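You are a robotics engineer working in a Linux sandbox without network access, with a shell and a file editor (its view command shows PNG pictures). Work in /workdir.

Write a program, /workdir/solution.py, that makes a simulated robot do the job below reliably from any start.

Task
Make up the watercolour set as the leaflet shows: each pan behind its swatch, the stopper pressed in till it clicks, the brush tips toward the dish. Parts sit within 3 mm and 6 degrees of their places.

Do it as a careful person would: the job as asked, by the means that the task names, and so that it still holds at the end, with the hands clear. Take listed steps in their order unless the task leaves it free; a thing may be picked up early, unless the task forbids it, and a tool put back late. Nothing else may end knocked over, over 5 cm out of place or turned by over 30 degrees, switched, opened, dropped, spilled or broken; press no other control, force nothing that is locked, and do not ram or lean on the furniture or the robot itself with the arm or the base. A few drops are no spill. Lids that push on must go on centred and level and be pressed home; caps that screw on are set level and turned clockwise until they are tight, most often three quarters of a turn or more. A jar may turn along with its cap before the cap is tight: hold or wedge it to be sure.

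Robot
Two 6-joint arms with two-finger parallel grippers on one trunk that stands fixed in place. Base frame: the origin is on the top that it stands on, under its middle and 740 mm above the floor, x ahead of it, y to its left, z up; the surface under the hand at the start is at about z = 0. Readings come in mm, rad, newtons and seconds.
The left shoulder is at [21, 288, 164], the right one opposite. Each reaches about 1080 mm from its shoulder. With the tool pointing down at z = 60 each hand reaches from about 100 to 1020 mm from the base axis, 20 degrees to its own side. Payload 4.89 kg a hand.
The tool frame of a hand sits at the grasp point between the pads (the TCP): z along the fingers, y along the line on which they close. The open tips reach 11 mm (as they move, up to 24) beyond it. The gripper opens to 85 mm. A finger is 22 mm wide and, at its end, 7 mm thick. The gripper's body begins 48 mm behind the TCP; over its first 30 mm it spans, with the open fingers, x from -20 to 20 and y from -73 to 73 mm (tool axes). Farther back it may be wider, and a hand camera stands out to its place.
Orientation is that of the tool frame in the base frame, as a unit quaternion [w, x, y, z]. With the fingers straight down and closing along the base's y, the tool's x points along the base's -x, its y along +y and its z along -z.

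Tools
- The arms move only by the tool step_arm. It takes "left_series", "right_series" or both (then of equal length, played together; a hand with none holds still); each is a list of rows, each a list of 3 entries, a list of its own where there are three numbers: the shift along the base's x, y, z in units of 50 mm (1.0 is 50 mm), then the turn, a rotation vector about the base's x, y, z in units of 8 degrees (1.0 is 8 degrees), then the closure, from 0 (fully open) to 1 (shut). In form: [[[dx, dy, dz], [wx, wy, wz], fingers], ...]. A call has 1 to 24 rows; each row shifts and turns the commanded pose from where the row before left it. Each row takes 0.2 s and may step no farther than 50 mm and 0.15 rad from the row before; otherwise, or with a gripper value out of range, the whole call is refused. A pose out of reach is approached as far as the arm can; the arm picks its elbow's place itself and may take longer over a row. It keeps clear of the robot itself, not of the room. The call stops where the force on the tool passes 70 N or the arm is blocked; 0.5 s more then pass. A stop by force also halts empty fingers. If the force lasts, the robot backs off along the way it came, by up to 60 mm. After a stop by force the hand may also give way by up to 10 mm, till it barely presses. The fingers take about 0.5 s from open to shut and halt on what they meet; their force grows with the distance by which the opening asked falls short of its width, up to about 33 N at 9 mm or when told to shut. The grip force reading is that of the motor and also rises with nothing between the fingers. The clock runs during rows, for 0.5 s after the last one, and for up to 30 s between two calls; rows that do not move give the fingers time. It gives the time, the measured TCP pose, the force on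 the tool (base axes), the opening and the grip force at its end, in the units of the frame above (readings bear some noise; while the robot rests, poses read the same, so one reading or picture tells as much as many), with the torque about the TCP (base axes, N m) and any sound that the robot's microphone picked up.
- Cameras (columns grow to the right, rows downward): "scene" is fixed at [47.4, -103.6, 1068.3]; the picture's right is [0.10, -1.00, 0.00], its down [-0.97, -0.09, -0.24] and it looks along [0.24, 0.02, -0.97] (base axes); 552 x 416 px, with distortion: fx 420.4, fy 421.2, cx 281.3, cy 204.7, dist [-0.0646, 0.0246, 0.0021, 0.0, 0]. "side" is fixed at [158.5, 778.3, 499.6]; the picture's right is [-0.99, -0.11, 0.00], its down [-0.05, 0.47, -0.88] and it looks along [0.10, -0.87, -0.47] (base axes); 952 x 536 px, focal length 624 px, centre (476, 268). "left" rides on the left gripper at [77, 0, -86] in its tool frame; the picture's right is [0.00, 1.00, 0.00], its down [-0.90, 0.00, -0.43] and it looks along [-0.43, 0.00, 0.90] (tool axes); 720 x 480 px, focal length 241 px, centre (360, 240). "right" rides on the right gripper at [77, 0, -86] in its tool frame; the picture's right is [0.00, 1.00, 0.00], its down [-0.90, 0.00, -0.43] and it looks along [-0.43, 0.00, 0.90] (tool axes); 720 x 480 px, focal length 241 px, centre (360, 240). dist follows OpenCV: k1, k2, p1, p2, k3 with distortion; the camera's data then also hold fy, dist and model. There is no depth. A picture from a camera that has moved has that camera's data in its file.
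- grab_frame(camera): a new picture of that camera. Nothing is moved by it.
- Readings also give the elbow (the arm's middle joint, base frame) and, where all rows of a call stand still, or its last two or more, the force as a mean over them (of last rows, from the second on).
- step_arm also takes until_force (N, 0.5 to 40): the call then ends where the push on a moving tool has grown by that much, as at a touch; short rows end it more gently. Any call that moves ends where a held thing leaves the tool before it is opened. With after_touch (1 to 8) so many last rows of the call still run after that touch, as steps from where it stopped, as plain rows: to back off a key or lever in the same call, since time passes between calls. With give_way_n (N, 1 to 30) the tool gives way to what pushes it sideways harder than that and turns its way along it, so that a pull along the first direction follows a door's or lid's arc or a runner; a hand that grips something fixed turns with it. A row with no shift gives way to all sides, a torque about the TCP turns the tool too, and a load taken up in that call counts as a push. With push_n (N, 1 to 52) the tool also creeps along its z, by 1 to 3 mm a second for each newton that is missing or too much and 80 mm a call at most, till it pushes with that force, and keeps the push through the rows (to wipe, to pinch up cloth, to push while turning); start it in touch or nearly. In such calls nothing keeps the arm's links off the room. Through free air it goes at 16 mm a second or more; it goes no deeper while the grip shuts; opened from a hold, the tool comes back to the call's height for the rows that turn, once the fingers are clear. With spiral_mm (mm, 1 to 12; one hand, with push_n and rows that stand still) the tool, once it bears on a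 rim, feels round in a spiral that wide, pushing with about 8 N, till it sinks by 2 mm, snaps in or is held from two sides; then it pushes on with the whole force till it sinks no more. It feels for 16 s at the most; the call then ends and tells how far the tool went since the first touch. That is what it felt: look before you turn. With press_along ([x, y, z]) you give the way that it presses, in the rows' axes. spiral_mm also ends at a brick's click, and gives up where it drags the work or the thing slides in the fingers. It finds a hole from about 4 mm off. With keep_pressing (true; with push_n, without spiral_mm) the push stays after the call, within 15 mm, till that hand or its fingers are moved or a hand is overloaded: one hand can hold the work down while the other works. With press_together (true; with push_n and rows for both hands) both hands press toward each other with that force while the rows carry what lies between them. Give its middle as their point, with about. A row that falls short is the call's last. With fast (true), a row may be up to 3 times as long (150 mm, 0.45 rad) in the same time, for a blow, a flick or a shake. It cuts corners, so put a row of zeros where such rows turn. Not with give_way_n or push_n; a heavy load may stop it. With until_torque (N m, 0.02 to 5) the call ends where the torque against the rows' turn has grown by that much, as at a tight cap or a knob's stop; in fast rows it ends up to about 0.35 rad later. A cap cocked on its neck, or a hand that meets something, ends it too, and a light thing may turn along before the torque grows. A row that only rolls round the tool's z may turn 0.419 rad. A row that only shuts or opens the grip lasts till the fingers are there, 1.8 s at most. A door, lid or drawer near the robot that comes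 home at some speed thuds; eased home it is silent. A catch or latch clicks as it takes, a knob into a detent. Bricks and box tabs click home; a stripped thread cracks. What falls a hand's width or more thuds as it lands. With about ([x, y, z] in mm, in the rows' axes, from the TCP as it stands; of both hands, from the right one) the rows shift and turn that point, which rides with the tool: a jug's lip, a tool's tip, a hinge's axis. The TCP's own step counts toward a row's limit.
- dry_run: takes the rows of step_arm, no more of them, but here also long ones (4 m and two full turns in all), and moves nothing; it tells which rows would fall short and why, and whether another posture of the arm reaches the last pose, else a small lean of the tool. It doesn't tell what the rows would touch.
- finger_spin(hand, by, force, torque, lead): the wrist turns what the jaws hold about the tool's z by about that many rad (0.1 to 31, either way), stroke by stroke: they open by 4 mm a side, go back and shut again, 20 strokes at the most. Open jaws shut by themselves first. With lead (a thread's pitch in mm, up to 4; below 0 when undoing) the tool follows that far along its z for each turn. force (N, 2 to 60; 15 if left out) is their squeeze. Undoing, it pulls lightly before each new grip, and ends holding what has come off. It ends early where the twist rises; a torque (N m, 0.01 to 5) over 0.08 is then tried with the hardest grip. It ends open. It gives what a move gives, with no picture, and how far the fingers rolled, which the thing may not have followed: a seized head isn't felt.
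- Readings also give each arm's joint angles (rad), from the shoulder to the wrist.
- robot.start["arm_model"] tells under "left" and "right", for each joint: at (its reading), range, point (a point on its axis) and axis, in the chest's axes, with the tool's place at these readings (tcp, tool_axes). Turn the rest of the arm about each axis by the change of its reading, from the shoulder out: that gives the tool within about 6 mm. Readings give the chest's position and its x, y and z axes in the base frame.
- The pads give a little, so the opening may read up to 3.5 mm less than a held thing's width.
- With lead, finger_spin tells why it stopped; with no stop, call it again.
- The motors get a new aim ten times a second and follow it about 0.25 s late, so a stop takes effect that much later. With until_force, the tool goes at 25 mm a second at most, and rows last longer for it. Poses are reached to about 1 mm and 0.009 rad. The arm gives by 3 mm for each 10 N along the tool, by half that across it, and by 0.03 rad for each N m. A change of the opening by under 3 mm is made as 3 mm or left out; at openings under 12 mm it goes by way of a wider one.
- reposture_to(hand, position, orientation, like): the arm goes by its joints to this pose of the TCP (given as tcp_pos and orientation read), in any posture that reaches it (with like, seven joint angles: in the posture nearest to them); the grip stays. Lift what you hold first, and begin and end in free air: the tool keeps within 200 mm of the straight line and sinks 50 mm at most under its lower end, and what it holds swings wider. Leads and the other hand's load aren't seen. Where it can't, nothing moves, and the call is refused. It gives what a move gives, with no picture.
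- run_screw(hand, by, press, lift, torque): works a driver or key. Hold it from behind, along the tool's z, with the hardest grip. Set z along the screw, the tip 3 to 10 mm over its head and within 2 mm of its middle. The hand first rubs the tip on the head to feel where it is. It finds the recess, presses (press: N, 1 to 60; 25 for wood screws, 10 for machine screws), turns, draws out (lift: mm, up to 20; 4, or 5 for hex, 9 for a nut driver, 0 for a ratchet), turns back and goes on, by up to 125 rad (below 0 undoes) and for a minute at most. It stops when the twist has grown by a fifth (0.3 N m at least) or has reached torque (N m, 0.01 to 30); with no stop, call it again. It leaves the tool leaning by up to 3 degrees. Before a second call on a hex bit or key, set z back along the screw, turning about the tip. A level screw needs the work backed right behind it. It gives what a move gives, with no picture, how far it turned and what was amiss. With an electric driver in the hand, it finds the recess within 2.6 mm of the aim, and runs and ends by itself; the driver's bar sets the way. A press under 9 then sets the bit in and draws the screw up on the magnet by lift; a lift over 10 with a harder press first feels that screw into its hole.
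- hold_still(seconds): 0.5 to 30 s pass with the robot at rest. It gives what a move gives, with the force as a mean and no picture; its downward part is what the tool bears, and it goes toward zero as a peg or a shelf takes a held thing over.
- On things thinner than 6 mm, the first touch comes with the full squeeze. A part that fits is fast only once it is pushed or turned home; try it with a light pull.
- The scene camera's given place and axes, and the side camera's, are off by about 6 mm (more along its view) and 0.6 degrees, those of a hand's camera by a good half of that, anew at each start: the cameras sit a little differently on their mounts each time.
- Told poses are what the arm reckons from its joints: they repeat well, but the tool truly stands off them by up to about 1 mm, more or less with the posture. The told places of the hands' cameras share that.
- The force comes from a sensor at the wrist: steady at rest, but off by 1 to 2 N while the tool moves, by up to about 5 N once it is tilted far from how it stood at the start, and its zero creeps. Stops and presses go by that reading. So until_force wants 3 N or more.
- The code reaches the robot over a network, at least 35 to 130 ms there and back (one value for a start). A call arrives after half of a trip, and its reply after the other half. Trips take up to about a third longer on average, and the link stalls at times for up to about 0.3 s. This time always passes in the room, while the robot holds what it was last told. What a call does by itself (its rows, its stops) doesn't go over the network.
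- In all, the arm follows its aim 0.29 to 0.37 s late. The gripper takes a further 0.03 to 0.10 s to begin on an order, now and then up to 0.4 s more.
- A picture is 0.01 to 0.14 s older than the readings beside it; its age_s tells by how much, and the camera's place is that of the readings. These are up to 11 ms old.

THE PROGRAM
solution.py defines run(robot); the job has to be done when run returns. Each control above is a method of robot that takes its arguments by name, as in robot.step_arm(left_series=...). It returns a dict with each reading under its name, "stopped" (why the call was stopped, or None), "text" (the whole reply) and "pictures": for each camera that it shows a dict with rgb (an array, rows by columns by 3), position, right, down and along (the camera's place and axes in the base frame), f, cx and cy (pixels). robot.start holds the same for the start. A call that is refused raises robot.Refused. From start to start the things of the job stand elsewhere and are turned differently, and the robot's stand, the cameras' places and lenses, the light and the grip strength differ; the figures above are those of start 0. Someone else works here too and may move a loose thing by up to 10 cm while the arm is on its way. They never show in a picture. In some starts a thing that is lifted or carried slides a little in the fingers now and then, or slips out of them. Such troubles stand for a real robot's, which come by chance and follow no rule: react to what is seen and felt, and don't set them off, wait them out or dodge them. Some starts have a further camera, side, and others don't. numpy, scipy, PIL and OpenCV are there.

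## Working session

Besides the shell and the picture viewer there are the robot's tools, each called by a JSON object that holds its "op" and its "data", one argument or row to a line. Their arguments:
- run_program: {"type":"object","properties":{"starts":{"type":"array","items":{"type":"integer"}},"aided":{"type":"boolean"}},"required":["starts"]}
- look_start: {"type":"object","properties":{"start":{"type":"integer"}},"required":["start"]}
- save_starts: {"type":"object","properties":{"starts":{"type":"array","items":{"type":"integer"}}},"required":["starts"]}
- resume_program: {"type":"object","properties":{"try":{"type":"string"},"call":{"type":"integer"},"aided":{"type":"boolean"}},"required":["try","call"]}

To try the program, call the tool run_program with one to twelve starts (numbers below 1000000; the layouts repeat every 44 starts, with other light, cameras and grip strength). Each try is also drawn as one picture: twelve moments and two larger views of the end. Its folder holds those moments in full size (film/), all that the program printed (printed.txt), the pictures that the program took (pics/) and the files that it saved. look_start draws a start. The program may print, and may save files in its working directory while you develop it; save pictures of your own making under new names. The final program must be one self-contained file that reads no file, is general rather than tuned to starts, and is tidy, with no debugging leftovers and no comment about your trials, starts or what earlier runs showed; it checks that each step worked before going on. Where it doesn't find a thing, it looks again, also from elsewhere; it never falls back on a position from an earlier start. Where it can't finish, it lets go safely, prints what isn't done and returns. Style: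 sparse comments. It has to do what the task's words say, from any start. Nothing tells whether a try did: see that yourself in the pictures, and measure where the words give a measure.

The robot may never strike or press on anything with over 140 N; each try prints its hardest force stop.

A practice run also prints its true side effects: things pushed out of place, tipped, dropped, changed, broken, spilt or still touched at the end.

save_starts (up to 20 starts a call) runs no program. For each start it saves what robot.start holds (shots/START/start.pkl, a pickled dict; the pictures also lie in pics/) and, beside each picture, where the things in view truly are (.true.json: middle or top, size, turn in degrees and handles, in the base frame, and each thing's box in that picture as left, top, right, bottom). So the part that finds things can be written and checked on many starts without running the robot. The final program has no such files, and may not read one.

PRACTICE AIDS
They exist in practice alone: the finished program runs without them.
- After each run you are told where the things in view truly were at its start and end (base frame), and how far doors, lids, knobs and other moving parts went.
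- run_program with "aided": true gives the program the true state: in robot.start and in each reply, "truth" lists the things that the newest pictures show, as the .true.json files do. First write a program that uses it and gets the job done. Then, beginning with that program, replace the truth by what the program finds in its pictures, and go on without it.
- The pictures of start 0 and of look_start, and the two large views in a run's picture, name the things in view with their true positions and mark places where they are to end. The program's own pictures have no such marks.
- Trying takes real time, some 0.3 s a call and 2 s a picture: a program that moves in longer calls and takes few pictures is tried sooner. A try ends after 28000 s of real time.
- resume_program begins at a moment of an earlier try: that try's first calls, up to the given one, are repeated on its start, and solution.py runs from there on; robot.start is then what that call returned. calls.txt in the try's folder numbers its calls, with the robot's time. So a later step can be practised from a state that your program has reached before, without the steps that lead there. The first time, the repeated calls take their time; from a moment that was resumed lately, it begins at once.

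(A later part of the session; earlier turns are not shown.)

View /workdir/v/a.png

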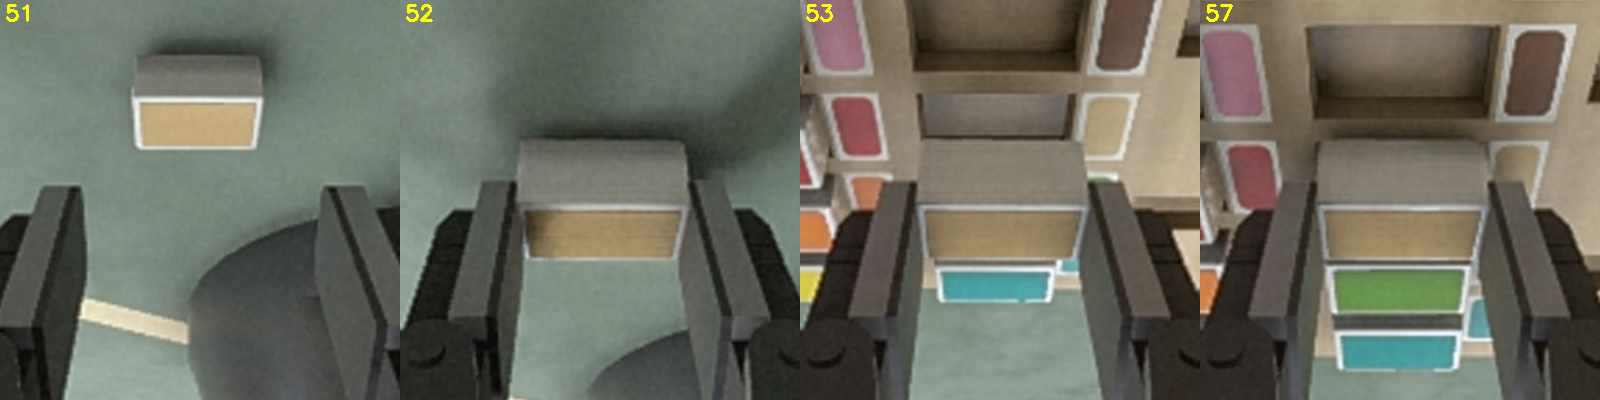

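```bash
cd /workdir && wc -l src/* && cat build.py xdbg.py ed.py && cat src/a_base.py src/b_view.py
```

```text
  116 src/a_base.py
  189 src/b_view.py
   81 src/c_kin.py
  173 src/d_edges.py
  210 src/e_find.py
  190 src/f_room.py
  112 src/g_arm.py
  225 src/h_eyes.py
  401 src/i_job.py
 1697 total
import glob,sys,re
src=''.join(open(f).read().rstrip('\n')+'\n\n\n' for f in sorted(glob.glob('/workdir/src/*.py')))
if len(sys.argv)==1: src=re.sub(r'^ *dbg\(.*\n','',src,flags=re.M)
for f in sys.argv[1:]: src+=open(f).read().rstrip('\n')+'\n\n\n'
open('/workdir/solution.py','w').write(src.rstrip('\n')+'\n')
import pickle as _pk
np.set_printoptions(suppress=True,linewidth=200,precision=2)
_N=[0,0]
def dbg(*a):
    if a: print(*[round(float(x),2) if isinstance(x,(float,np.floating)) else x for x in a])
def _picture(self,links,leaflet):
    picture=self.robot.grab_frame(camera=self.hand)['pictures'][self.hand]
    view=View(picture,self.hand,self.mount,self.opening,links,self.gain,leaflet)
    p=dict(picture); p['rgb']=cv2.imencode('.png',p['rgb'],[cv2.IMWRITE_PNG_COMPRESSION,1])[1]
    _pk.dump((p,self.hand,self.mount,self.opening,links.astype(np.float32),self.gain,None if leaflet is None else (leaflet.p,leaflet.R)),open(f'v{_N[0]:03d}.pkl','wb'))
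    print(f'[v{_N[0]}]',end=' '); _N[0]+=1
    self.gain=view.gain
    return view
Arm.picture=_picture
def _P(p): return None if p is None else (p.p,p.R)
def _snap(J):
    r=J.room
    _pk.dump(dict(start={k:v for k,v in J.arms[0].robot.start.items() if k!='pictures'},tray=_P(r.tray),leaflet=_P(r.leaflet),far=r.far,right=r.right,stand=r.stand,
      parts=[(_P(p.pose),p.placed,p.colour) for p in r.parts],arms=[(a.q,_P(a.pose),a.opening,a.parked,a.mount,a.gain) for a in J.arms],active=J.arms.index(J.active)),open(f's{_N[1]:03d}.pkl','wb'))
    print(f'[s{_N[1]}]',end=' '); _N[1]+=1
_plan=Job.plan
def _plan2(self,*a,**k):
    _snap(self); return _plan(self,*a,**k)
Job.plan=_plan2
_read=Arm.read
def _read2(self,reply):
    _read(self,reply); self.force=np.array(reply[self.hand+'_contact_force']); self.moment=np.array(reply[self.hand+'_moment'])
    for k in reply:
        if 'sound' in k or 'hear' in k: print('SOUND',k,reply[k])
    if reply['stopped'] and 'as much as was asked' not in reply['stopped']: print('STOP',reply['t'],self.pose.p,reply['stopped'][:200])
Arm.read=_read2
_run=run
def run(robot):
    try: _run(robot)
    finally: print('\n'+' '*2600+'\nend')
def sub(f,a,b):
    f='/workdir/src/'+f if '/' not in f else f
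    s=open(f).read(); assert s.count(a)==1,(f,a,s.count(a)); open(f,'w').write(s.replace(a,b))
def between(f,a,b,new):
    f='/workdir/src/'+f if '/' not in f else f
    s=open(f).read(); assert s.count(a)==1,(f,a,s.count(a)); i=s.index(a); j=len(s) if b is None else s.index(b,i)
    open(f,'w').write(s[:i]+new+s[j:])
"""Make up the watercolour set in the order of its leaflet.

Lengths are in mm and angles in rad, in the robot's base frame. The tray and each part have a frame of
their own, with its origin under the middle; parts are gripped across their y axis.
"""
import copy
import itertools
import math
from collections import Counter
from contextlib import suppress
from dataclasses import dataclass, field

import cv2
import numpy as np
from scipy.optimize import linear_sum_assignment
from scipy.spatial.distance import cdist
from scipy.spatial.transform import Rotation

PI = math.pi
UP = np.array([0.0, 0.0, 1.0])
HANDS = ('left', 'right')

# The tray: x runs from the yellow swatch toward the pot, y from the brushes toward the back row.
TRAY_SIZE = (256, 182, 18)
TRAY_TOP, FLOOR = 18.0, 12.0
WELLS = [(-107.9 + 27 * i, y) for y in (63.9, 11.9) for i in range(6)]
SWATCH_OFFSET = -22.75
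SLOTS = [(-87.8, -52.9), (-25.9, -52.9)]
POT_RECESS, DISH_RECESS = (88.0, 48.0), (88.0, -40.0)
NOTCHES = [(-35.0, -38.0), (-35.0, -68.0)]
NOTCH_FLOOR, STAND_FLOOR, PLUG = FLOOR + 18, 18.0, 8.0
LEAFLET_WIDTH, LEAFLET_HEIGHT, LEAFLET_SLOPE = 418, 268, math.radians(59)

FAR_WALL, RIGHT_WALL = 640.0, -520.0
ON_TABLE = np.array([4, 4, 0.01, 1e-4, 1e-4, 0.1])
ANYHOW = np.array([4, 4, 5, 0.2, 0.2, 0.1])

CAMERA_AT = np.array([77.0, 0.0, -86.0])
CAMERA_TILT = math.radians(25.5)


def rot(v):
    return cv2.Rodrigues(np.asarray(v, float))[0]


def rotvec(R):
    return Rotation.from_matrix(R).as_rotvec()


def rz(a):
    return rot([0, 0, a])


def norm(v):
    return np.linalg.norm(v, axis=-1)


def unit(v):
    v = np.asarray(v, float)
    return v / np.maximum(norm(v), 1e-9)[..., None]


def wrap(a, period=2 * PI):
    return (a + period / 2) % period - period / 2


def corners(xs, ys, zs):
    return np.array(list(itertools.product(xs, ys, zs)), float)


@dataclass
class Pose:
    p: np.ndarray
    R: np.ndarray = field(default_factory=lambda: np.eye(3))

    def __post_init__(self):
        self.p = np.array(self.p, float)

    def __call__(self, points):
        return np.asarray(points, float) @ self.R.T + self.p

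    def __matmul__(self, other):
        return Pose(self(other.p), self.R @ other.R)

    def inv(self):
        return Pose(-self.p @ self.R, self.R.T)

    def shifted(self, d):
        return Pose(self.p + d, self.R)

    def at_height(self, z):
        return Pose([self.p[0], self.p[1], z], self.R)

    @property
    def yaw(self):
        return math.atan2(self.R[1, 0] - self.R[0, 1], self.R[0, 0] + self.R[1, 1])

    @property
    def tilt(self):
        return math.acos(min(1.0, max(-1.0, self.R[2, 2])))


def flat(x, y, z=0.0, yaw=0.0):
    return Pose([x, y, z], rz(yaw))


def pointing_down(yaw=0.0, lean=0.0):
    """Tool axes. At yaw 0 the camera is on the robot's side; a lean above 0 lowers it."""
    return rz(yaw) @ rot([0, -lean, 0]) @ np.diag([-1.0, 1.0, -1.0])


def tip_reach(opening):
    """How far the finger tips stand beyond the TCP."""
    return math.sqrt(57.15 ** 2 - (opening / 2 - 5) ** 2) - 32.9


TABLE_COLOUR = np.array([0.86, 1.0, 0.88], np.float32)


def hand_outline(opening):
    """Convex pieces, in the tool frame, that cover the gripper as its own camera sees it."""
    t, h = tip_reach(opening) - 3, opening / 2
    pieces = [corners((-20, 20), (-40, 40), (-50, -84))]
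    for s in (1, -1):
        end = corners((-11, 11), (s * h, s * (h + 7)), (t,))
        root = corners((-11, 11), (s * h, s * (h + 14)), (t - 38,))
        knuckle = corners((-18, 18), (s * (h - 1), s * (h + 19)), (t - 46,))
        elbow = corners((-14, 14), (s * (h + 20), s * (h + 33)), (t - 53,))
        foot = corners((-18, 18), (s * 4, s * (62 + 0.3 * h)), (-75,))
        pieces += [np.r_[end, root], np.r_[root, knuckle], np.r_[knuckle, elbow, foot]]
    return pieces


class View:
    """A hand camera's picture, in colours that make the table's green 1 and white neutral."""

    def __init__(self, picture, hand, mount, opening, links, gain=None, leaflet=None):
        rgb = np.asarray(picture['rgb'], np.float32)
        self.hand, self.opening, self.links, self.leaflet = hand, opening, links, leaflet
        self.size = np.array(rgb.shape[1::-1])
        self.f = np.array([picture['f'], picture.get('fy', picture['f'])], float)
        self.c = np.array([picture['cx'], picture['cy']], float)
        if np.any(picture.get('dist', 0)):
            K = np.array([[self.f[0], 0, self.c[0]], [0, self.f[1], self.c[1]], [0, 0, 1]])
            rgb = cv2.undistort(rgb, K, np.asarray(picture['dist'], float))
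        axes = np.array([picture['right'], picture['down'], picture['along']], float)
        self.told = Pose(picture['position'], Rotation.from_matrix(axes.T).as_matrix())
        c, s = math.cos(CAMERA_TILT), math.sin(CAMERA_TILT)
        self.tool = self.told @ Pose(CAMERA_AT, np.array([[0, -c, -s], [1, 0, 0], [0, -s, c]])).inv()
        self.gain = self.table_gain(rgb, gain)
        self.img = np.maximum(rgb, 4) * self.gain
        self.set_mount(mount)

    @staticmethod
    def table_gain(rgb, earlier):
        px = cv2.blur(rgb, (5, 5))[::4, ::4].reshape(-1, 3) + 1
        px = px[px[:, 1] > 35]
        if earlier is None:
            green = px[px[:, 1] ** 2 > 1.2 * px[:, 0] * px[:, 2]]
            green = green[green[:, 0] < 1.08 * green[:, 1]]
            return TABLE_COLOUR / np.median(green if len(green) > 200 else px, 0)
        n = px * earlier / TABLE_COLOUR
        green = n[(np.abs(np.log(n[:, ::2] / n[:, 1:2])) < 0.06).all(1), 1]
        return earlier / np.float32(np.median(green)) if len(green) > 1500 else earlier

    def set_mount(self, mount):
        self.mount, self.camera = mount, self.told @ Pose(mount[:3], rot(mount[3:]))
        self.C = self.camera.p
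        self._depth = None

    def local(self, points):
        return (np.asarray(points, float) - self.C) @ self.camera.R

    def project(self, points):
        q = self.local(points)
        return q[..., :2] / np.maximum(q[..., 2:], 1e-2) * self.f + self.c

    def ray(self, uv):
        q = (np.asarray(uv, float) - self.c) / self.f
        return unit(np.concatenate([q, np.ones_like(q[..., :1])], -1) @ self.camera.R.T)

    def sample(self, uv):
        grid = np.clip(uv, -9, 9999).astype(np.float32).reshape(len(uv), -1, 2)
        out = cv2.remap(self.img, grid, None, cv2.INTER_LINEAR, borderMode=cv2.BORDER_REPLICATE)
        return out.reshape(uv.shape[:-1] + (3,))

    @property
    def depth(self):
        """How far each pixel sees before the robot or the leaflet is in the way."""
        if self._depth is None:
            w, h = map(int, self.size)
            rays = self.ray(np.stack(np.meshgrid(np.arange(3, w, 6), np.arange(3, h, 6)), -1))
            to = self.links[:, :3] - self.C
            along = rays @ to.T
            half = along ** 2 - norm(to) ** 2 + (self.links[:, 3] + 3) ** 2
            depth = np.where((half > 0) & (along > 0), along - np.sqrt(np.abs(half)), 2000).min(-1)
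            if self.leaflet is not None:
                origin, rays = self.leaflet.inv()(self.C), rays @ self.leaflet.R
                normal = np.array([-math.sin(LEAFLET_SLOPE), 0, math.cos(LEAFLET_SLOPE)])
                t = (3 - origin @ normal) / np.minimum(rays @ normal, -1e-3)
                hit = origin + t[..., None] * rays
                on = (np.abs(hit[..., 1]) < LEAFLET_WIDTH / 2 + 4) & (hit[..., 2] < LEAFLET_HEIGHT + 8) & (t > 0)
                depth = np.where(on, np.minimum(t, depth), depth)
            depth = cv2.resize(depth.astype(np.float32), (w, h), interpolation=cv2.INTER_NEAREST)
            self._depth = depth = cv2.erode(depth, np.ones((5, 5), np.uint8))
            depth[:3] = depth[-3:] = depth[:, :3] = depth[:, -3:] = 0
            for piece in hand_outline(self.opening + 2.5):
                self.hide(self.tool(piece))
        return self._depth

    def hide(self, points):
        hull = cv2.convexHull(np.clip(self.project(points), -4000, 4000).round().astype(np.int32))
        cv2.fillConvexPoly(self.depth, hull, 0)
        cv2.polylines(self.depth, [hull], True, 0, 4)

    def without(self, solids):
        """A copy in which some convex solids count as hidden."""
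        depth, view = self.depth.copy(), copy.copy(self)
        view._depth = depth
        for solid in solids:
            if self.local(solid)[:, 2].min() > 20:
                view.hide(solid)
        return view

    def sees(self, points):
        x, y = np.clip(self.project(points), 0, self.size - 1).round().astype(int).T
        return (self.depth[y, x] > norm(points - self.C)) & (self.local(points)[:, 2] > 20)


class TopView:
    """Pictures fused on a level plane, with the colour measures that tell the parts apart."""

    def __init__(self, views, window, z, res):
        x0, y0, x1, y1 = window
        self.origin, self.res, self.z = np.array([x0, y0], float), res, z
        size = (int((x1 - x0) / res) + 1, int((y1 - y0) / res) + 1)
        total, weight = np.zeros(size[::-1] + (3,), np.float32), np.zeros(size[::-1], np.float32)
        xs, ys = (x0 + res * np.arange(size[0]))[None], (y0 + res * np.arange(size[1]))[:, None]
        for v in views:
            K = np.array([[v.f[0], 0, v.c[0]], [0, v.f[1], v.c[1]], [0, 0, 1]])
            plane = v.camera.R.T @ np.c_[[res, 0, 0], [0, res, 0], np.array([x0, y0, z]) - v.C]
            ahead = plane[2, 0] * (xs - x0) / res + plane[2, 1] * (ys - y0) / res + plane[2, 2] > 5
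            far = np.sqrt((xs - v.C[0]) ** 2 + (ys - v.C[1]) ** 2 + (z - v.C[2]) ** 2).astype(np.float32)
            depth = cv2.warpPerspective(v.depth, K @ plane, size, flags=cv2.WARP_INVERSE_MAP | cv2.INTER_NEAREST)
            w = (ahead & (depth > far)) * (300 / far) ** 6
            rgb = cv2.warpPerspective(v.img, K @ plane, size, flags=cv2.WARP_INVERSE_MAP | cv2.INTER_LINEAR)
            total += rgb * w[..., None]
            weight += w
        self.seen = (weight > 2e-3).astype(np.float32)
        self.rgb = np.where(self.seen[..., None] > 0, total / np.maximum(weight, 1e-9)[..., None], TABLE_COLOUR)
        r, g, b = cv2.split(np.log(self.rgb))
        self.white = np.minimum(np.minimum(r, g), b)
        self.light, self.red, self.blue = g, r - g, b - g

    def at(self, img, points):
        xy = ((np.asarray(points)[..., :2] - self.origin) / self.res).astype(np.float32)
        return cv2.remap(img.astype(np.float32), xy.reshape(1, -1, 2), None, cv2.INTER_LINEAR).reshape(xy.shape[:-1])

    def like(self, red, blue, width):
        return np.exp(-0.5 * ((self.red - red) ** 2 + (self.blue - blue) ** 2) / width ** 2).astype(np.float32)

    @property
    def table(self):
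        return self.like(*np.log(TABLE_COLOUR[::2]), 0.07) * self.seen

    def ring(self, img, inner, outer):
        n = int(outer / self.res) + 1
        r = np.hypot(*np.mgrid[-n:n + 1, -n:n + 1]) * self.res
        kernel = (np.clip((outer - r) / self.res + 0.5, 0, 1) * np.clip((r - inner) / self.res + 0.5, 0, 1))
        return cv2.filter2D(img, -1, (kernel / kernel.sum()).astype(np.float32))

    def sweep(self, score, maps, yaws):
        """The best of score(box) over the yaws; box(i, x, y, w, h) is map i's mean over a turned box."""
        h, w = self.seen.shape
        best, best_yaw = np.full((h, w), -9, np.float32), np.zeros((h, w), np.float32)
        for yaw in yaws:
            c, s = abs(math.cos(yaw)), abs(math.sin(yaw))
            size = (int(w * c + h * s) + 2, int(w * s + h * c) + 2)
            M = cv2.getRotationMatrix2D((w / 2, h / 2), math.degrees(yaw), 1)
            M[:, 2] += (size[0] - w) / 2, (size[1] - h) / 2
            turned = [cv2.warpAffine(m, M, size) for m in maps]
            means = {}

            def box(i, x, y, bw, bh):
                if (i, bw, bh) not in means:
                    means[i, bw, bh] = cv2.blur(turned[i], tuple(int(d / self.res) // 2 * 2 + 1 for d in (bw, bh)))
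                shift = np.array([[1, 0, -x / self.res], [0, 1, -y / self.res]])
                return cv2.warpAffine(means[i, bw, bh], shift, size)

            found = cv2.warpAffine(score(box), M, (w, h), flags=cv2.WARP_INVERSE_MAP | cv2.INTER_LINEAR)
            best_yaw[found > best] = yaw
            np.maximum(best, found, out=best)
        return best, best_yaw

    def peaks(self, score, yaw, least, apart, count):
        score, found = score.copy(), []
        for _ in range(count):
            _, top, _, at = cv2.minMaxLoc(score)
            if top < least:
                break
            found.append((top, *(self.origin + self.res * np.array(at)), 0.0 if yaw is None else float(yaw[at[::-1]])))
            cv2.circle(score, at, int(apart / self.res), -9, -1)
        return found
```

```bash
cd /workdir && cat src/c_kin.py src/d_edges.py
```

```text
MAST = np.array([(0, 0, 0, 55), (0, 0, 25, 54), (0, 0, 55, 42)]
                + [(x, y, 90, 14) for x in range(-100, 61, 16) for y in (-14, 14)]
                + [(-0.38 * h, 0, 100 + h, 26) for h in range(20, 800, 30)] + [(20, -70, 1075, 130)], float)


def hand_spheres(opening):
    """Spheres (x, y, z, radius) that cover the fingers, the gripper's body and its camera, in the tool frame."""
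    t, h = tip_reach(opening), opening / 2
    spheres = [(0, 0, -95, 41), (0, 0, -125, 41), (82, 0, -96, 30), (52, 0, -116, 20)]
    for s in (1, -1):
        spheres += [(x, s * (h + 3.5), t - z, 4) for x in (-8, 0, 8) for z in (4, 11, 19)]
        spheres += [(x, s * (h + y), t - z, r) for x in (-5, 5)
                    for y, z, r in ((8, 11, 4), (9.5, 18, 4.5), (7, 28, 7), (9, 42, 13), (16, 58, 16))]
        spheres += [(0, s * 14, -70, 23), (0, s * (h / 2 + 26), -72, 22)]
    return np.array(spheres, float)


def carry(pose, spheres):
    return np.c_[pose(spheres[:, :3]), spheres[:, 3]]


def gap(a, b):
    return (cdist(a[:, :3], b[:, :3]) - a[:, 3:] - b[:, 3]).min()


class Chain:
    """One arm's joints, from the model that the robot gives."""
    RODS = [(74, 2), (62, 3), (62, 4), (52, 10), (62, 4), (42, 11), (43, 5), (43, 4), (43, 4)]
    SHOULDER, WRIST = slice(0, 13), slice(34, None)

    def __init__(self, model, chest, chest_axes):
        self.keep = keep = [i for i, a in enumerate(model['axis']) if np.linalg.norm(a) > 0.5]
        B = np.asarray(chest_axes, float)
        self.q0 = np.asarray(model['at'], float)[keep]
        self.range = np.asarray(model['range'], float)[keep]
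        self.point = np.asarray(model['point'], float)[keep] @ B + chest
        self.axis = unit(np.asarray(model['axis'], float)[keep] @ B)
        self.tcp = np.asarray(model['tcp'], float) @ B + chest
        self.tool = Rotation.from_matrix((np.asarray(model['tool_axes'], float) @ B).T).as_matrix()
        self.rod, self.share, self.radius = map(np.array, zip(*[
            (i, k / (n - 1), r) for i, (r, n) in enumerate(self.RODS) for k in range(n)]))

    def forward(self, q):
        R, t = np.eye(3), np.zeros(3)
        points, axes = np.empty((6, 3)), np.empty((6, 3))
        for i in range(6):
            points[i], axes[i] = R @ self.point[i] + t, R @ self.axis[i]
            R = R @ rot(self.axis[i] * (q[i] - self.q0[i]))
            t = points[i] - R @ self.point[i]
        return Pose(R @ self.tcp + t, R @ self.tool), points, axes

    def links(self, q):
        """Spheres that cover the arm from its foot to the flange."""
        _, points, axes = self.forward(q)
        foot, shoulder, elbow, wrist1, wrist2, flange = points
        knee = wrist2 + (flange - wrist2) @ axes[4] * axes[4]
        out, across, back, up = unit([shoulder - foot, wrist2 - wrist1, wrist2 - knee, knee - flange])
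        a, b = np.array([(foot * [1, 1, 0.05], foot * [1, 1, 0.3]), (foot * [1, 1, 0.55], foot + 15 * UP),
                         (foot, shoulder + 12 * out), (shoulder, elbow + 131 * out), (elbow + 143 * out, elbow),
                         (elbow, wrist1), (wrist1 - 14 * across, wrist2), (wrist2 + 14 * back, knee),
                         (knee + 14 * up, flange)])[self.rod].transpose(1, 0, 2)
        return np.c_[a + self.share[:, None] * (b - a), self.radius]

    def inverse(self, pose):
        """The joint angles for a tool pose in the arm's starting posture, or None if it is out of reach."""
        q = self.q0.copy()
        now, then = pose([0, 0, -242]) - self.point[0], self.tcp - 242 * self.tool[:, 2] - self.point[0]
        swing = wrap(math.atan2(now[1], now[0]) - math.atan2(then[1], then[0]))
        q[0] += swing * self.axis[0, 2]
        q[5] += wrap(Pose(pose.p, pose.R @ self.tool.T).yaw - swing) * self.axis[5, 2]
        for _ in range(16):
            tool, points, axes = self.forward(q)
            err = np.r_[pose.p - tool.p, 200 * cv2.Rodrigues(pose.R @ tool.R.T)[0].ravel()]
            if np.abs(err).max() < 0.5:
                q[5] = wrap(q[5])
                inside = (q > self.range[:, 0] + 0.06).all() and (q < self.range[:, 1] - 0.06).all()
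                return q if inside and q[2] > 0.3 and 0.35 < q[4] * np.sign(self.q0[4]) < 2.8 else None
            J = np.r_[np.cross(axes, tool.p - points).T, 200 * axes.T]
            dq = np.linalg.solve(J.T @ J + 20 * np.eye(6), J.T @ err)
            q += dq / max(1, np.abs(dq).max() / 0.5)
        return None
BLUE, LIGHT, RED = np.array([(0.1, 0.2, 0.7), (0.35, 0.45, 0.2), (0.5, -0.5, 0.0)])
ANY = np.zeros(3)


def edge_line(a, b, out, rise, step=2.0):
    """Rows of point, direction, outward normal, and the colour mix that rises outward."""
    a, b = np.array(a, float), np.array(b, float)
    n = max(2, int(norm(b - a) / step) + 1)
    return np.c_[np.linspace(a, b, n), np.tile(np.r_[unit(b - a), out, rise], (n, 1))]


def edge_box(x, y, z, w, h, rise, step=2.0, trim=2.0):
    rows = []
    for s in (1, -1):
        ex, ey = x + s * w / 2, y + s * h / 2
        rows.append(edge_line((ex, y - h / 2 + trim, z), (ex, y + h / 2 - trim, z), (s, 0, 0), rise, step))
        rows.append(edge_line((x - w / 2 + trim, ey, z), (x + w / 2 - trim, ey, z), (0, s, 0), rise, step))
    return np.concatenate(rows)


def edge_circle(x, y, z, r, rise, n=48):
    a = np.arange(n) * 2 * PI / n
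    out = np.c_[np.cos(a), np.sin(a), np.zeros(n)]
    return np.c_[[x, y, z] + r * out, np.cross(UP, out), out, np.tile(rise, (n, 1))]


def edge_silhouette(view, pose, solid):
    """The outline of a convex solid as this view sees it."""
    eye = pose.inv()(view.C)
    hull = solid[cv2.convexHull(view.project(pose(solid)).astype(np.float32), returnPoints=False).ravel()]
    rows = []
    for a, b in zip(hull, np.roll(hull, -1, 0)):
        out = unit(np.cross(b - a, a - eye))
        n = max(1, round(norm(b - a) / 2.5))
        points = a + (np.arange(n)[:, None] + 0.5) / n * (b - a)
        rows.append(np.c_[points, np.tile(np.r_[unit(b - a), out * np.sign(out @ (a - solid.mean(0))), ANY], (n, 1))])
    return np.concatenate(rows)


def cylinder(r, z0, z1):
    return np.concatenate([edge_circle(0, 0, z, r, ANY, 40)[:, :3] for z in (z0, z1)])


def tray_outline():
    return edge_box(0, 0, TRAY_TOP, *TRAY_SIZE[:2], (-1, 0, 0), 6, 5)


def tray_edges():
    rows = [tray_outline()]
    for x, y in WELLS:
        rows.append(edge_box(x, y, TRAY_TOP, 21.1, 32.2, (0.6, 0.4, 0), 5, 4))
        rows.append(edge_box(x + 0.1, y + SWATCH_OFFSET, TRAY_TOP + 0.4, 19.0, 8.2, BLUE, 3, 2.5))
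    rows += [edge_box(x, y, TRAY_TOP, 15.0, 62.9, (0.6, 0.4, 0), 4, 3) for x, y in SLOTS]
    rows.append(edge_circle(*POT_RECESS, TRAY_TOP, 20.7, (0.6, 0.4, 0), 32))
    rows.append(edge_circle(*DISH_RECESS, TRAY_TOP, 24.7, (0.6, 0.4, 0), 32))
    return np.concatenate(rows)


@dataclass
class Matches:
    view: View
    points: np.ndarray
    pixels: np.ndarray
    normals: np.ndarray
    sought: int

    def linearise(self, pose):
        """Misses in pixels, their slope by the points' places in the camera's frame, and those places."""
        q = self.view.local(pose(self.points))
        miss = ((q[:, :2] / q[:, 2:] * self.view.f + self.view.c - self.pixels) * self.normals).sum(1)
        g = self.normals * self.view.f / q[:, 2:]
        return miss, np.c_[g, -(g * q[:, :2]).sum(1) / q[:, 2]], q


def hue_first(step):
    """The colour mix that shows up a step between two colours, with its hue counting for more than a shadow."""
    level = step.mean(1, keepdims=True)
    return (level + 8 * (step - level)) / np.maximum(np.hypot(2.4 * level, 4 * norm(step - level)[:, None]), 1e-6)


def match_edges(view, edges, pose, reach, least=0.05):
    """Looks for each edge point across its edge, up to reach pixels from where the pose puts it."""
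    P = pose(edges[:, :3])
    seen = view.sees(P)
    edges, P = edges[seen], P[seen]
    uv = view.project(P)
    if not len(P):
        return Matches(view, P, uv, uv, 0)
    along = unit(view.project(P + 0.1 * edges[:, 3:6] @ pose.R.T) - uv)
    across = along[:, ::-1] * [-1, 1]
    outward = ((view.project(P + 0.1 * edges[:, 6:9] @ pose.R.T) - uv) * across).sum(1)
    across *= np.where(outward < 0, -1, 1)[:, None]
    s = np.arange(-reach - 1, reach + 1.01, 0.5)
    line = uv[:, None] + s[None, :, None] * across[:, None]
    profile = sum(view.sample(line + k * along[:, None]) for k in (-1.2, 0, 1.2)) / 3
    step = profile[:, -3:].mean(1) - profile[:, :3].mean(1)
    mix = np.where(edges[:, 9:].any(1, keepdims=True), edges[:, 9:], hue_first(step))
    profile = (profile * mix[:, None]).sum(2)
    slope = profile[:, 2:] - profile[:, :-2]
    a, b, c = slope[:, :-2], slope[:, 1:-1], slope[:, 2:]
    s = s[2:-2]
    strength = np.where((b >= a) & (b >= c), b, -1)
    i = (strength * (1 - 0.5 * (s / reach) ** 2)).argmax(1)
    a, b, c, strength = (m[np.arange(len(i)), i] for m in (a, b, c, strength))
    offset = s[i] + 0.25 * (a - c) / np.minimum(a - 2 * b + c, -1e-6)
    ok = strength > least
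    return Matches(view, edges[ok, :3], (uv + offset[:, None] * across)[ok], across[ok], len(edges))


def robust(miss, scale):
    return 1 / (1 + (miss / scale) ** 2) ** 2


@dataclass
class Fit:
    pose: Pose
    support: float
    count: int
    spread: np.ndarray


def fit_pose(views, edges_of, start, leeway, reaches, axes=np.eye(3), pivot=(0, 0, 0), least=0.05):
    """Refines a pose on edges. leeway: how far it may well be off, in shifts and turns on the given axes."""
    pose, prior = start, np.diag(1 / np.asarray(leeway, float) ** 2)
    H, matches = prior, []
    for reach in reaches:
        matches = [match_edges(v, edges_of(v, pose), pose, reach, least) for v in views]
        for scale in (reach, max(0.8, reach / 2), max(0.8, reach / 4)):
            centre = pose(pivot)
            away = np.r_[(centre - start(pivot)) @ axes, rotvec(pose.R @ start.R.T) @ axes]
            H, b = prior.copy(), prior @ away
            for m in matches:
                miss, g, _ = m.linearise(pose)
                g = g @ m.view.camera.R.T
                J = np.c_[g @ axes, np.cross(pose(m.points) - centre, g) @ axes]
                w = robust(miss, scale) / max(0.7, scale / 2) ** 2
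                H += J.T @ (J * w[:, None])
                b += J.T @ (w * miss)
            step = -np.linalg.solve(H, b)
            turn = rot(axes @ step[3:])
            pose = Pose(centre + axes @ step[:3] + turn @ (pose.p - centre), turn @ pose.R)
    count = sum(int((np.abs(m.linearise(pose)[0]) < 0.9).sum()) for m in matches)
    sought = sum(m.sought for m in matches)
    return Fit(pose, count / max(sought, 1), count, np.sqrt(np.diag(np.linalg.inv(H))))


def calibrate(views, tray, mounts):
    """Finds how each camera truly sits on its hand, along with the tray's pose, from views of the tray."""
    outline, edges = tray_outline(), tray_edges()
    mounts = {h: m.copy() for h, m in mounts.items()}
    prior = np.r_[np.full(3, 1e-6), np.tile(1 / np.array([4, 4, 4, 0.007, 0.007, 0.007]) ** 2, 2)]
    for turn, reach in enumerate((14, 10, 6, 4, 3, 2, 2)):
        matches = [match_edges(v, outline if turn < 3 else edges, tray, reach) for v in views]
        for scale in (reach, max(1, reach / 2), max(1, reach / 4)):
            H, b = np.diag(prior), prior * np.r_[0, 0, 0, mounts['left'], mounts['right']]
            for m in matches:
                miss, g, q = m.linearise(tray)
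                world = g @ m.view.camera.R.T
                J = np.zeros((len(miss), 15))
                J[:, :3] = np.c_[world[:, :2], np.cross(tray(m.points) - tray.p, world)[:, 2]]
                k = 3 + 6 * HANDS.index(m.view.hand)
                J[:, k:k + 6] = -np.c_[g, np.cross(q, g)]
                w = robust(miss, scale) / 9
                H += J.T @ (J * w[:, None])
                b += J.T @ (w * miss)
            step = -np.linalg.solve(H, b)
            tray = flat(tray.p[0] + step[0], tray.p[1] + step[1], 0, tray.yaw + step[2])
            mounts = {h: mounts[h] + step[3 + 6 * i:9 + 6 * i] for i, h in enumerate(HANDS)}
            for v in views:
                v.set_mount(mounts[v.hand])
    return tray, mounts
```

```bash
cd /workdir && cat src/e_find.py
```

```text
def mean_colour(views, points):
    total, weight = np.zeros(3), 1e-12
    for v in views:
        w = v.sees(points) * (200 / norm(points - v.C)) ** 6
        total, weight = total + w @ np.log(v.sample(v.project(points))), weight + w.sum()
    return total / weight


def colour_gap(a, b):
    """How unlike two paints are; brightness counts for less than hue."""
    d = np.asarray(a) - b
    level = d.mean(-1, keepdims=True)
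    return np.hypot(norm(d - level), 0.45 * level[..., 0])


def swatch_colours(views, tray):
    return np.array([mean_colour(views, tray(corners((x - 5, x, x + 5), y + SWATCH_OFFSET + np.array([-1, 1]),
                                                     (TRAY_TOP,)))) for x, y in WELLS])


def find_tray(views):
    top = TopView(views, (0, -480, 720, 480), TRAY_TOP, 5)
    wood = top.like(0.16, -0.32, 0.09)
    w, h, _ = TRAY_SIZE
    score, yaw = top.sweep(lambda box: 2 * box(0, 0, 0, w, h) - 1.5 * box(0, 0, 0, w + 40, h + 40), [wood],
                           np.radians(np.arange(0, 180, 4)))
    for _, x, y, yaw in top.peaks(score, yaw, 0.25, 100, 1):
        bare = corners(range(50, 125, 8), (-78, -4, 4, 78), (0,))
        both = [flat(x, y, 0, yaw), flat(x, y, 0, yaw + PI)]
        swatches = np.array([(u, v + SWATCH_OFFSET, 0) for u, v in WELLS])
        return max(both, key=lambda t: top.at(wood, t(bare)).mean() - top.at(wood, t(swatches)).mean())
    return None


def find_leaflet(views):
    """The pose of the middle of the leaflet's lower edge, with x pointing behind it."""
    top = TopView(views, (250, -520, 720, 520), 4, 3)
    paper, w = top.like(0, -0.02, 0.06) * (top.light > 0.1), LEAFLET_WIDTH

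    def score(box):
        ends = np.maximum(*[box(0, 8, s * (w / 2 + 20), 9, 20) for s in (1, -1)])
        return box(0, 8, 0, 9, w) - box(0, -10, 0, 9, w) - 0.3 * ends

    for _, x, y, yaw in top.peaks(*top.sweep(score, [paper], np.radians(np.arange(-40, 41, 1.5))), 0.3, 100, 1):
        run = np.array([1 / math.tan(LEAFLET_SLOPE), 0, 1])
        left, right = np.array([0, w / 2, 6]), np.array([0, -w / 2, 6])
        edges = np.r_[edge_line(left, right, (-1, 0, 0), -BLUE, 8),
                      edge_line(left, left + 150 * run, (0, 1, 0), -BLUE, 8),
                      edge_line(right, right + 150 * run, (0, -1, 0), -BLUE, 8)]
        return fit_pose(views, lambda v, p: edges, flat(x, y, 0, yaw), ON_TABLE * 5, (14, 8, 4)).pose
    return None


def find_bounds(views):
    """How far the table top is seen to go, ahead and to the right."""
    top = TopView(views, (100, -760, 860, 400), 0, 4)
    table = top.table > 0.4
    rows = np.nonzero(table[:, :100].mean(1) > 0.3)[0]
    right = top.origin[1] + top.res * rows.min() if len(rows) else RIGHT_WALL
    columns = np.nonzero(table[int((right + 20 - top.origin[1]) / top.res):].mean(0) > 0.12)[0]
    return top.origin[0] + top.res * columns.max() if len(columns) else FAR_WALL, right


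class Kind:
    """What a sort of part looks like and how it is held.

    period: the turn after which it looks the same (0 if round). seen_at, res, least: the height, grain and least
    score of the top view in which it is sought. grip: where the finger tips go, and rise: how much higher they may
    go. turns: the ways round to grip it. entry: how deep it goes into its place. needs: what it rests on there.
    """
    period, turns, entry, rise = 0, np.arange(24) * PI / 12, 6.0, 3.8
    paint, needs = np.zeros((1, 3)), None

    def spot(self, views, window, z, count):
        top = TopView(views, window, z + self.seen_at, self.res)
        return [flat(x, y, z, yaw) for _, x, y, yaw in top.peaks(*self.score(top), self.least, 14, count)]

    def fit(self, views, pose, colour, leeway=ON_TABLE, reaches=(4, 3, 2), axes=np.eye(3)):
        return fit_pose(views, lambda v, p: self.edges(v, p, colour), pose, leeway, reaches, axes, self.grip)

    def width(self, turn):
        return self.size[int(abs(math.cos(turn)) > 0.5)]

    def hold(self, turn, lean, rise=0.0):
        """The tool's pose in the part's frame."""
        R = pointing_down(turn, lean)
        low = self.grip[2] + rise + 11 * abs(math.sin(lean))
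        middle = min((low + self.size[2]) / 2, low + 8)
        ahead = (middle - low) / math.cos(lean) - tip_reach(self.width(turn))
        return Pose([self.grip[0], 0, middle] + R[:, 2] * ahead, R)

    def hull(self):
        x, y, z = self.size / 2
        return corners((-x, x), (-y, y), (0, 2 * z)) if self.period else cylinder(x, 0, 2 * z)

    def spheres(self):
        x, y, z = self.size / 2
        if not self.period:
            return np.c_[cylinder(x - 3, 3, 2 * z - 3)[::4], np.full(20, 3)]
        points = corners(*[np.linspace(3 - h, h - 3, 2 + int(h / 10)) for h in (x, y)], (3, 2 * z - 3))
        return np.c_[points, np.full(len(points), 3)]


class Pan(Kind):
    size, period = np.array([20, 31, 15.0]), PI
    grip, turns = (0, 0, 6.8), (0, PI, PI / 2, -PI / 2)
    seen_at, res, least = 15, 1.0, 0.15
    paint = corners((-4, 0, 4), (-9, -3, 3, 9), (15,))

    def edges(self, view, pose, colour):
        mix = np.maximum(2 - np.exp(colour), 0.05)
        return edge_box(0, 0, 15.3, 16.4, 27.4, mix / mix.sum(), 1.5)

    def score(self, top):
        def rim(box):
            sides = [box(0, 9.1 * s, 0, 1, 25) - np.maximum(box(0, 5.5 * s, 0, 1, 21), box(0, 13 * s, 0, 1, 25))
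                     for s in (1, -1)]
            sides += [box(0, 0, 14.6 * s, 15, 1) - np.maximum(box(0, 0, 11 * s, 11, 1), box(0, 0, 18.5 * s, 15, 1))
                      for s in (1, -1)]
            sides = np.minimum(sides, 0.4)
            return sides.mean(0) + sides.min(0)

        return top.sweep(rim, [top.white], np.radians(np.arange(0, 180, 7.5)))


class Rest(Kind):
    size, period = np.array([14, 62, 24.0]), PI
    grip, turns = (0, 0, 8.5), (PI / 2, -PI / 2, 0, PI)
    seen_at, res, least = 22, 1.5, 0.15

    def edges(self, view, pose, colour):
        flats = [(-30, -24.5, 24), (-18.5, -11.5, 18), (-5.5, 5.5, 24), (11.5, 18.5, 18), (24.5, 30, 24)]
        rows = [edge_line((7 * s, a, z), (7 * s, b, z), (s, 0, 0), -BLUE, 1.5) for a, b, z in flats for s in (1, -1)]
        return np.concatenate(rows + [edge_line((-5, 31 * s, 24), (5, 31 * s, 24), (0, s, 0), -BLUE, 1.2)
                                      for s in (1, -1)])

    def score(self, top):
        def bar(box):
            inside = np.minimum.reduce([box(0, 0, y, 9, 17) for y in (-20, 0, 20)])
            around = [box(0, 13 * s, 0, 4, 56) for s in (1, -1)] + [box(0, 0, 37 * s, 10, 4) for s in (1, -1)]
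            return inside - 0.5 * np.mean(around, 0) - 0.5 * np.max(around, 0)

        return top.sweep(bar, [np.clip(top.white, -0.15, 0.6)], np.radians(np.arange(0, 180, 6)))


class Dish(Kind):
    size, grip = np.array([48, 48, 18.0]), (0, 0, 7.5)
    seen_at, res, least = 18, 1.0, 0.15

    def edges(self, view, pose, colour):
        return np.r_[edge_circle(0, 0, 18, 24, -BLUE, 60), edge_circle(0, 0, 18, 21, LIGHT, 40)]

    def score(self, top):
        white = np.clip(top.white, -0.15, 0.6)
        neutral = top.ring(top.like(0, 0, 0.06), 0, 22)
        return (top.ring(white, 21, 24) - top.ring(white, 26, 30)) * neutral, None


class Pot(Kind):
    size, grip = np.array([40, 40, 42.0]), (0, 0, 18.0)
    seen_at, res, least = 42, 1.0, 0.2

    def edges(self, view, pose, colour):
        return np.r_[edge_circle(0, 0, 42, 20, -BLUE), edge_circle(0, 0, 42, 17, LIGHT)]

    def score(self, top):
        rim = top.ring(top.light, 17, 20) - top.ring(top.light, 11, 15.5)
        return top.ring(top.like(-0.27, 0.14, 0.13), 0, 20) * (0.4 + np.clip(rim, 0, 1)), None


class Stopper(Kind):
    size, grip, entry = np.array([40, 40, 20.0]), (0, 0, 8.5), PLUG
    seen_at, res, least, needs = 20, 1.5, 0.4, Pot
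    head = np.r_[cylinder(20.5, 8, 19), cylinder(19.5, 19, 20)]

    def edges(self, view, pose, colour):
        return edge_silhouette(view, pose, self.head)

    def score(self, top):
        brown = top.like(0.2, -0.17, 0.09)
        return top.ring(brown, 0, 19) - top.ring(brown, 23, 31), None


class Brush(Kind):
    size, period = np.array([154, 12, 12.0]), 2 * PI
    grip, turns, rise = (-22, 0, -4.0), (0, PI), 5.5
    seen_at, res, least, needs = 9, 1.5, 0.45, Rest
    handle = np.r_[cylinder(6, -75.5, 27.5), cylinder(4.5, -77, -76)][:, [2, 0, 1]] + [0, 0, 6]

    def edges(self, view, pose, colour):
        rows = edge_silhouette(view, pose, self.handle)
        arcs = [edge_circle(0, 0, x, 6.6, -RED, 28) for x in (27.5, 45)]
        for arc, s in zip(arcs, (-1, 1)):
            arc[:, 6:9] = 0, 0, s
            arc[:, :9] = arc[:, [2, 0, 1, 5, 3, 4, 8, 6, 7]]
        arcs = np.concatenate(arcs)
        arcs = arcs[unit(arcs[:, 1:3]) @ unit((pose.inv()(view.C) - [0, 0, 6])[1:]) > 0.4]
        arcs[:, 2] += 6
        return np.r_[rows[rows[:, 0] < 24], arcs]

    def score(self, top):
        def stick(box):
            flanks = np.maximum(box(0, -25, 13, 90, 4), box(0, -25, -13, 90, 4))
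            return 0.5 * (box(0, -25, 0, 100, 7) - flanks + box(1, 36, 0, 15, 7))

        return top.sweep(stick, [top.like(0.05, -0.43, 0.1), np.clip(top.red - 0.4, 0, 0.8) / 0.8],
                         np.radians(np.arange(0, 360, 5)))


KINDS = PAN, REST, DISH, POT, STOPPER, BRUSH = Pan(), Rest(), Dish(), Pot(), Stopper(), Brush()
```

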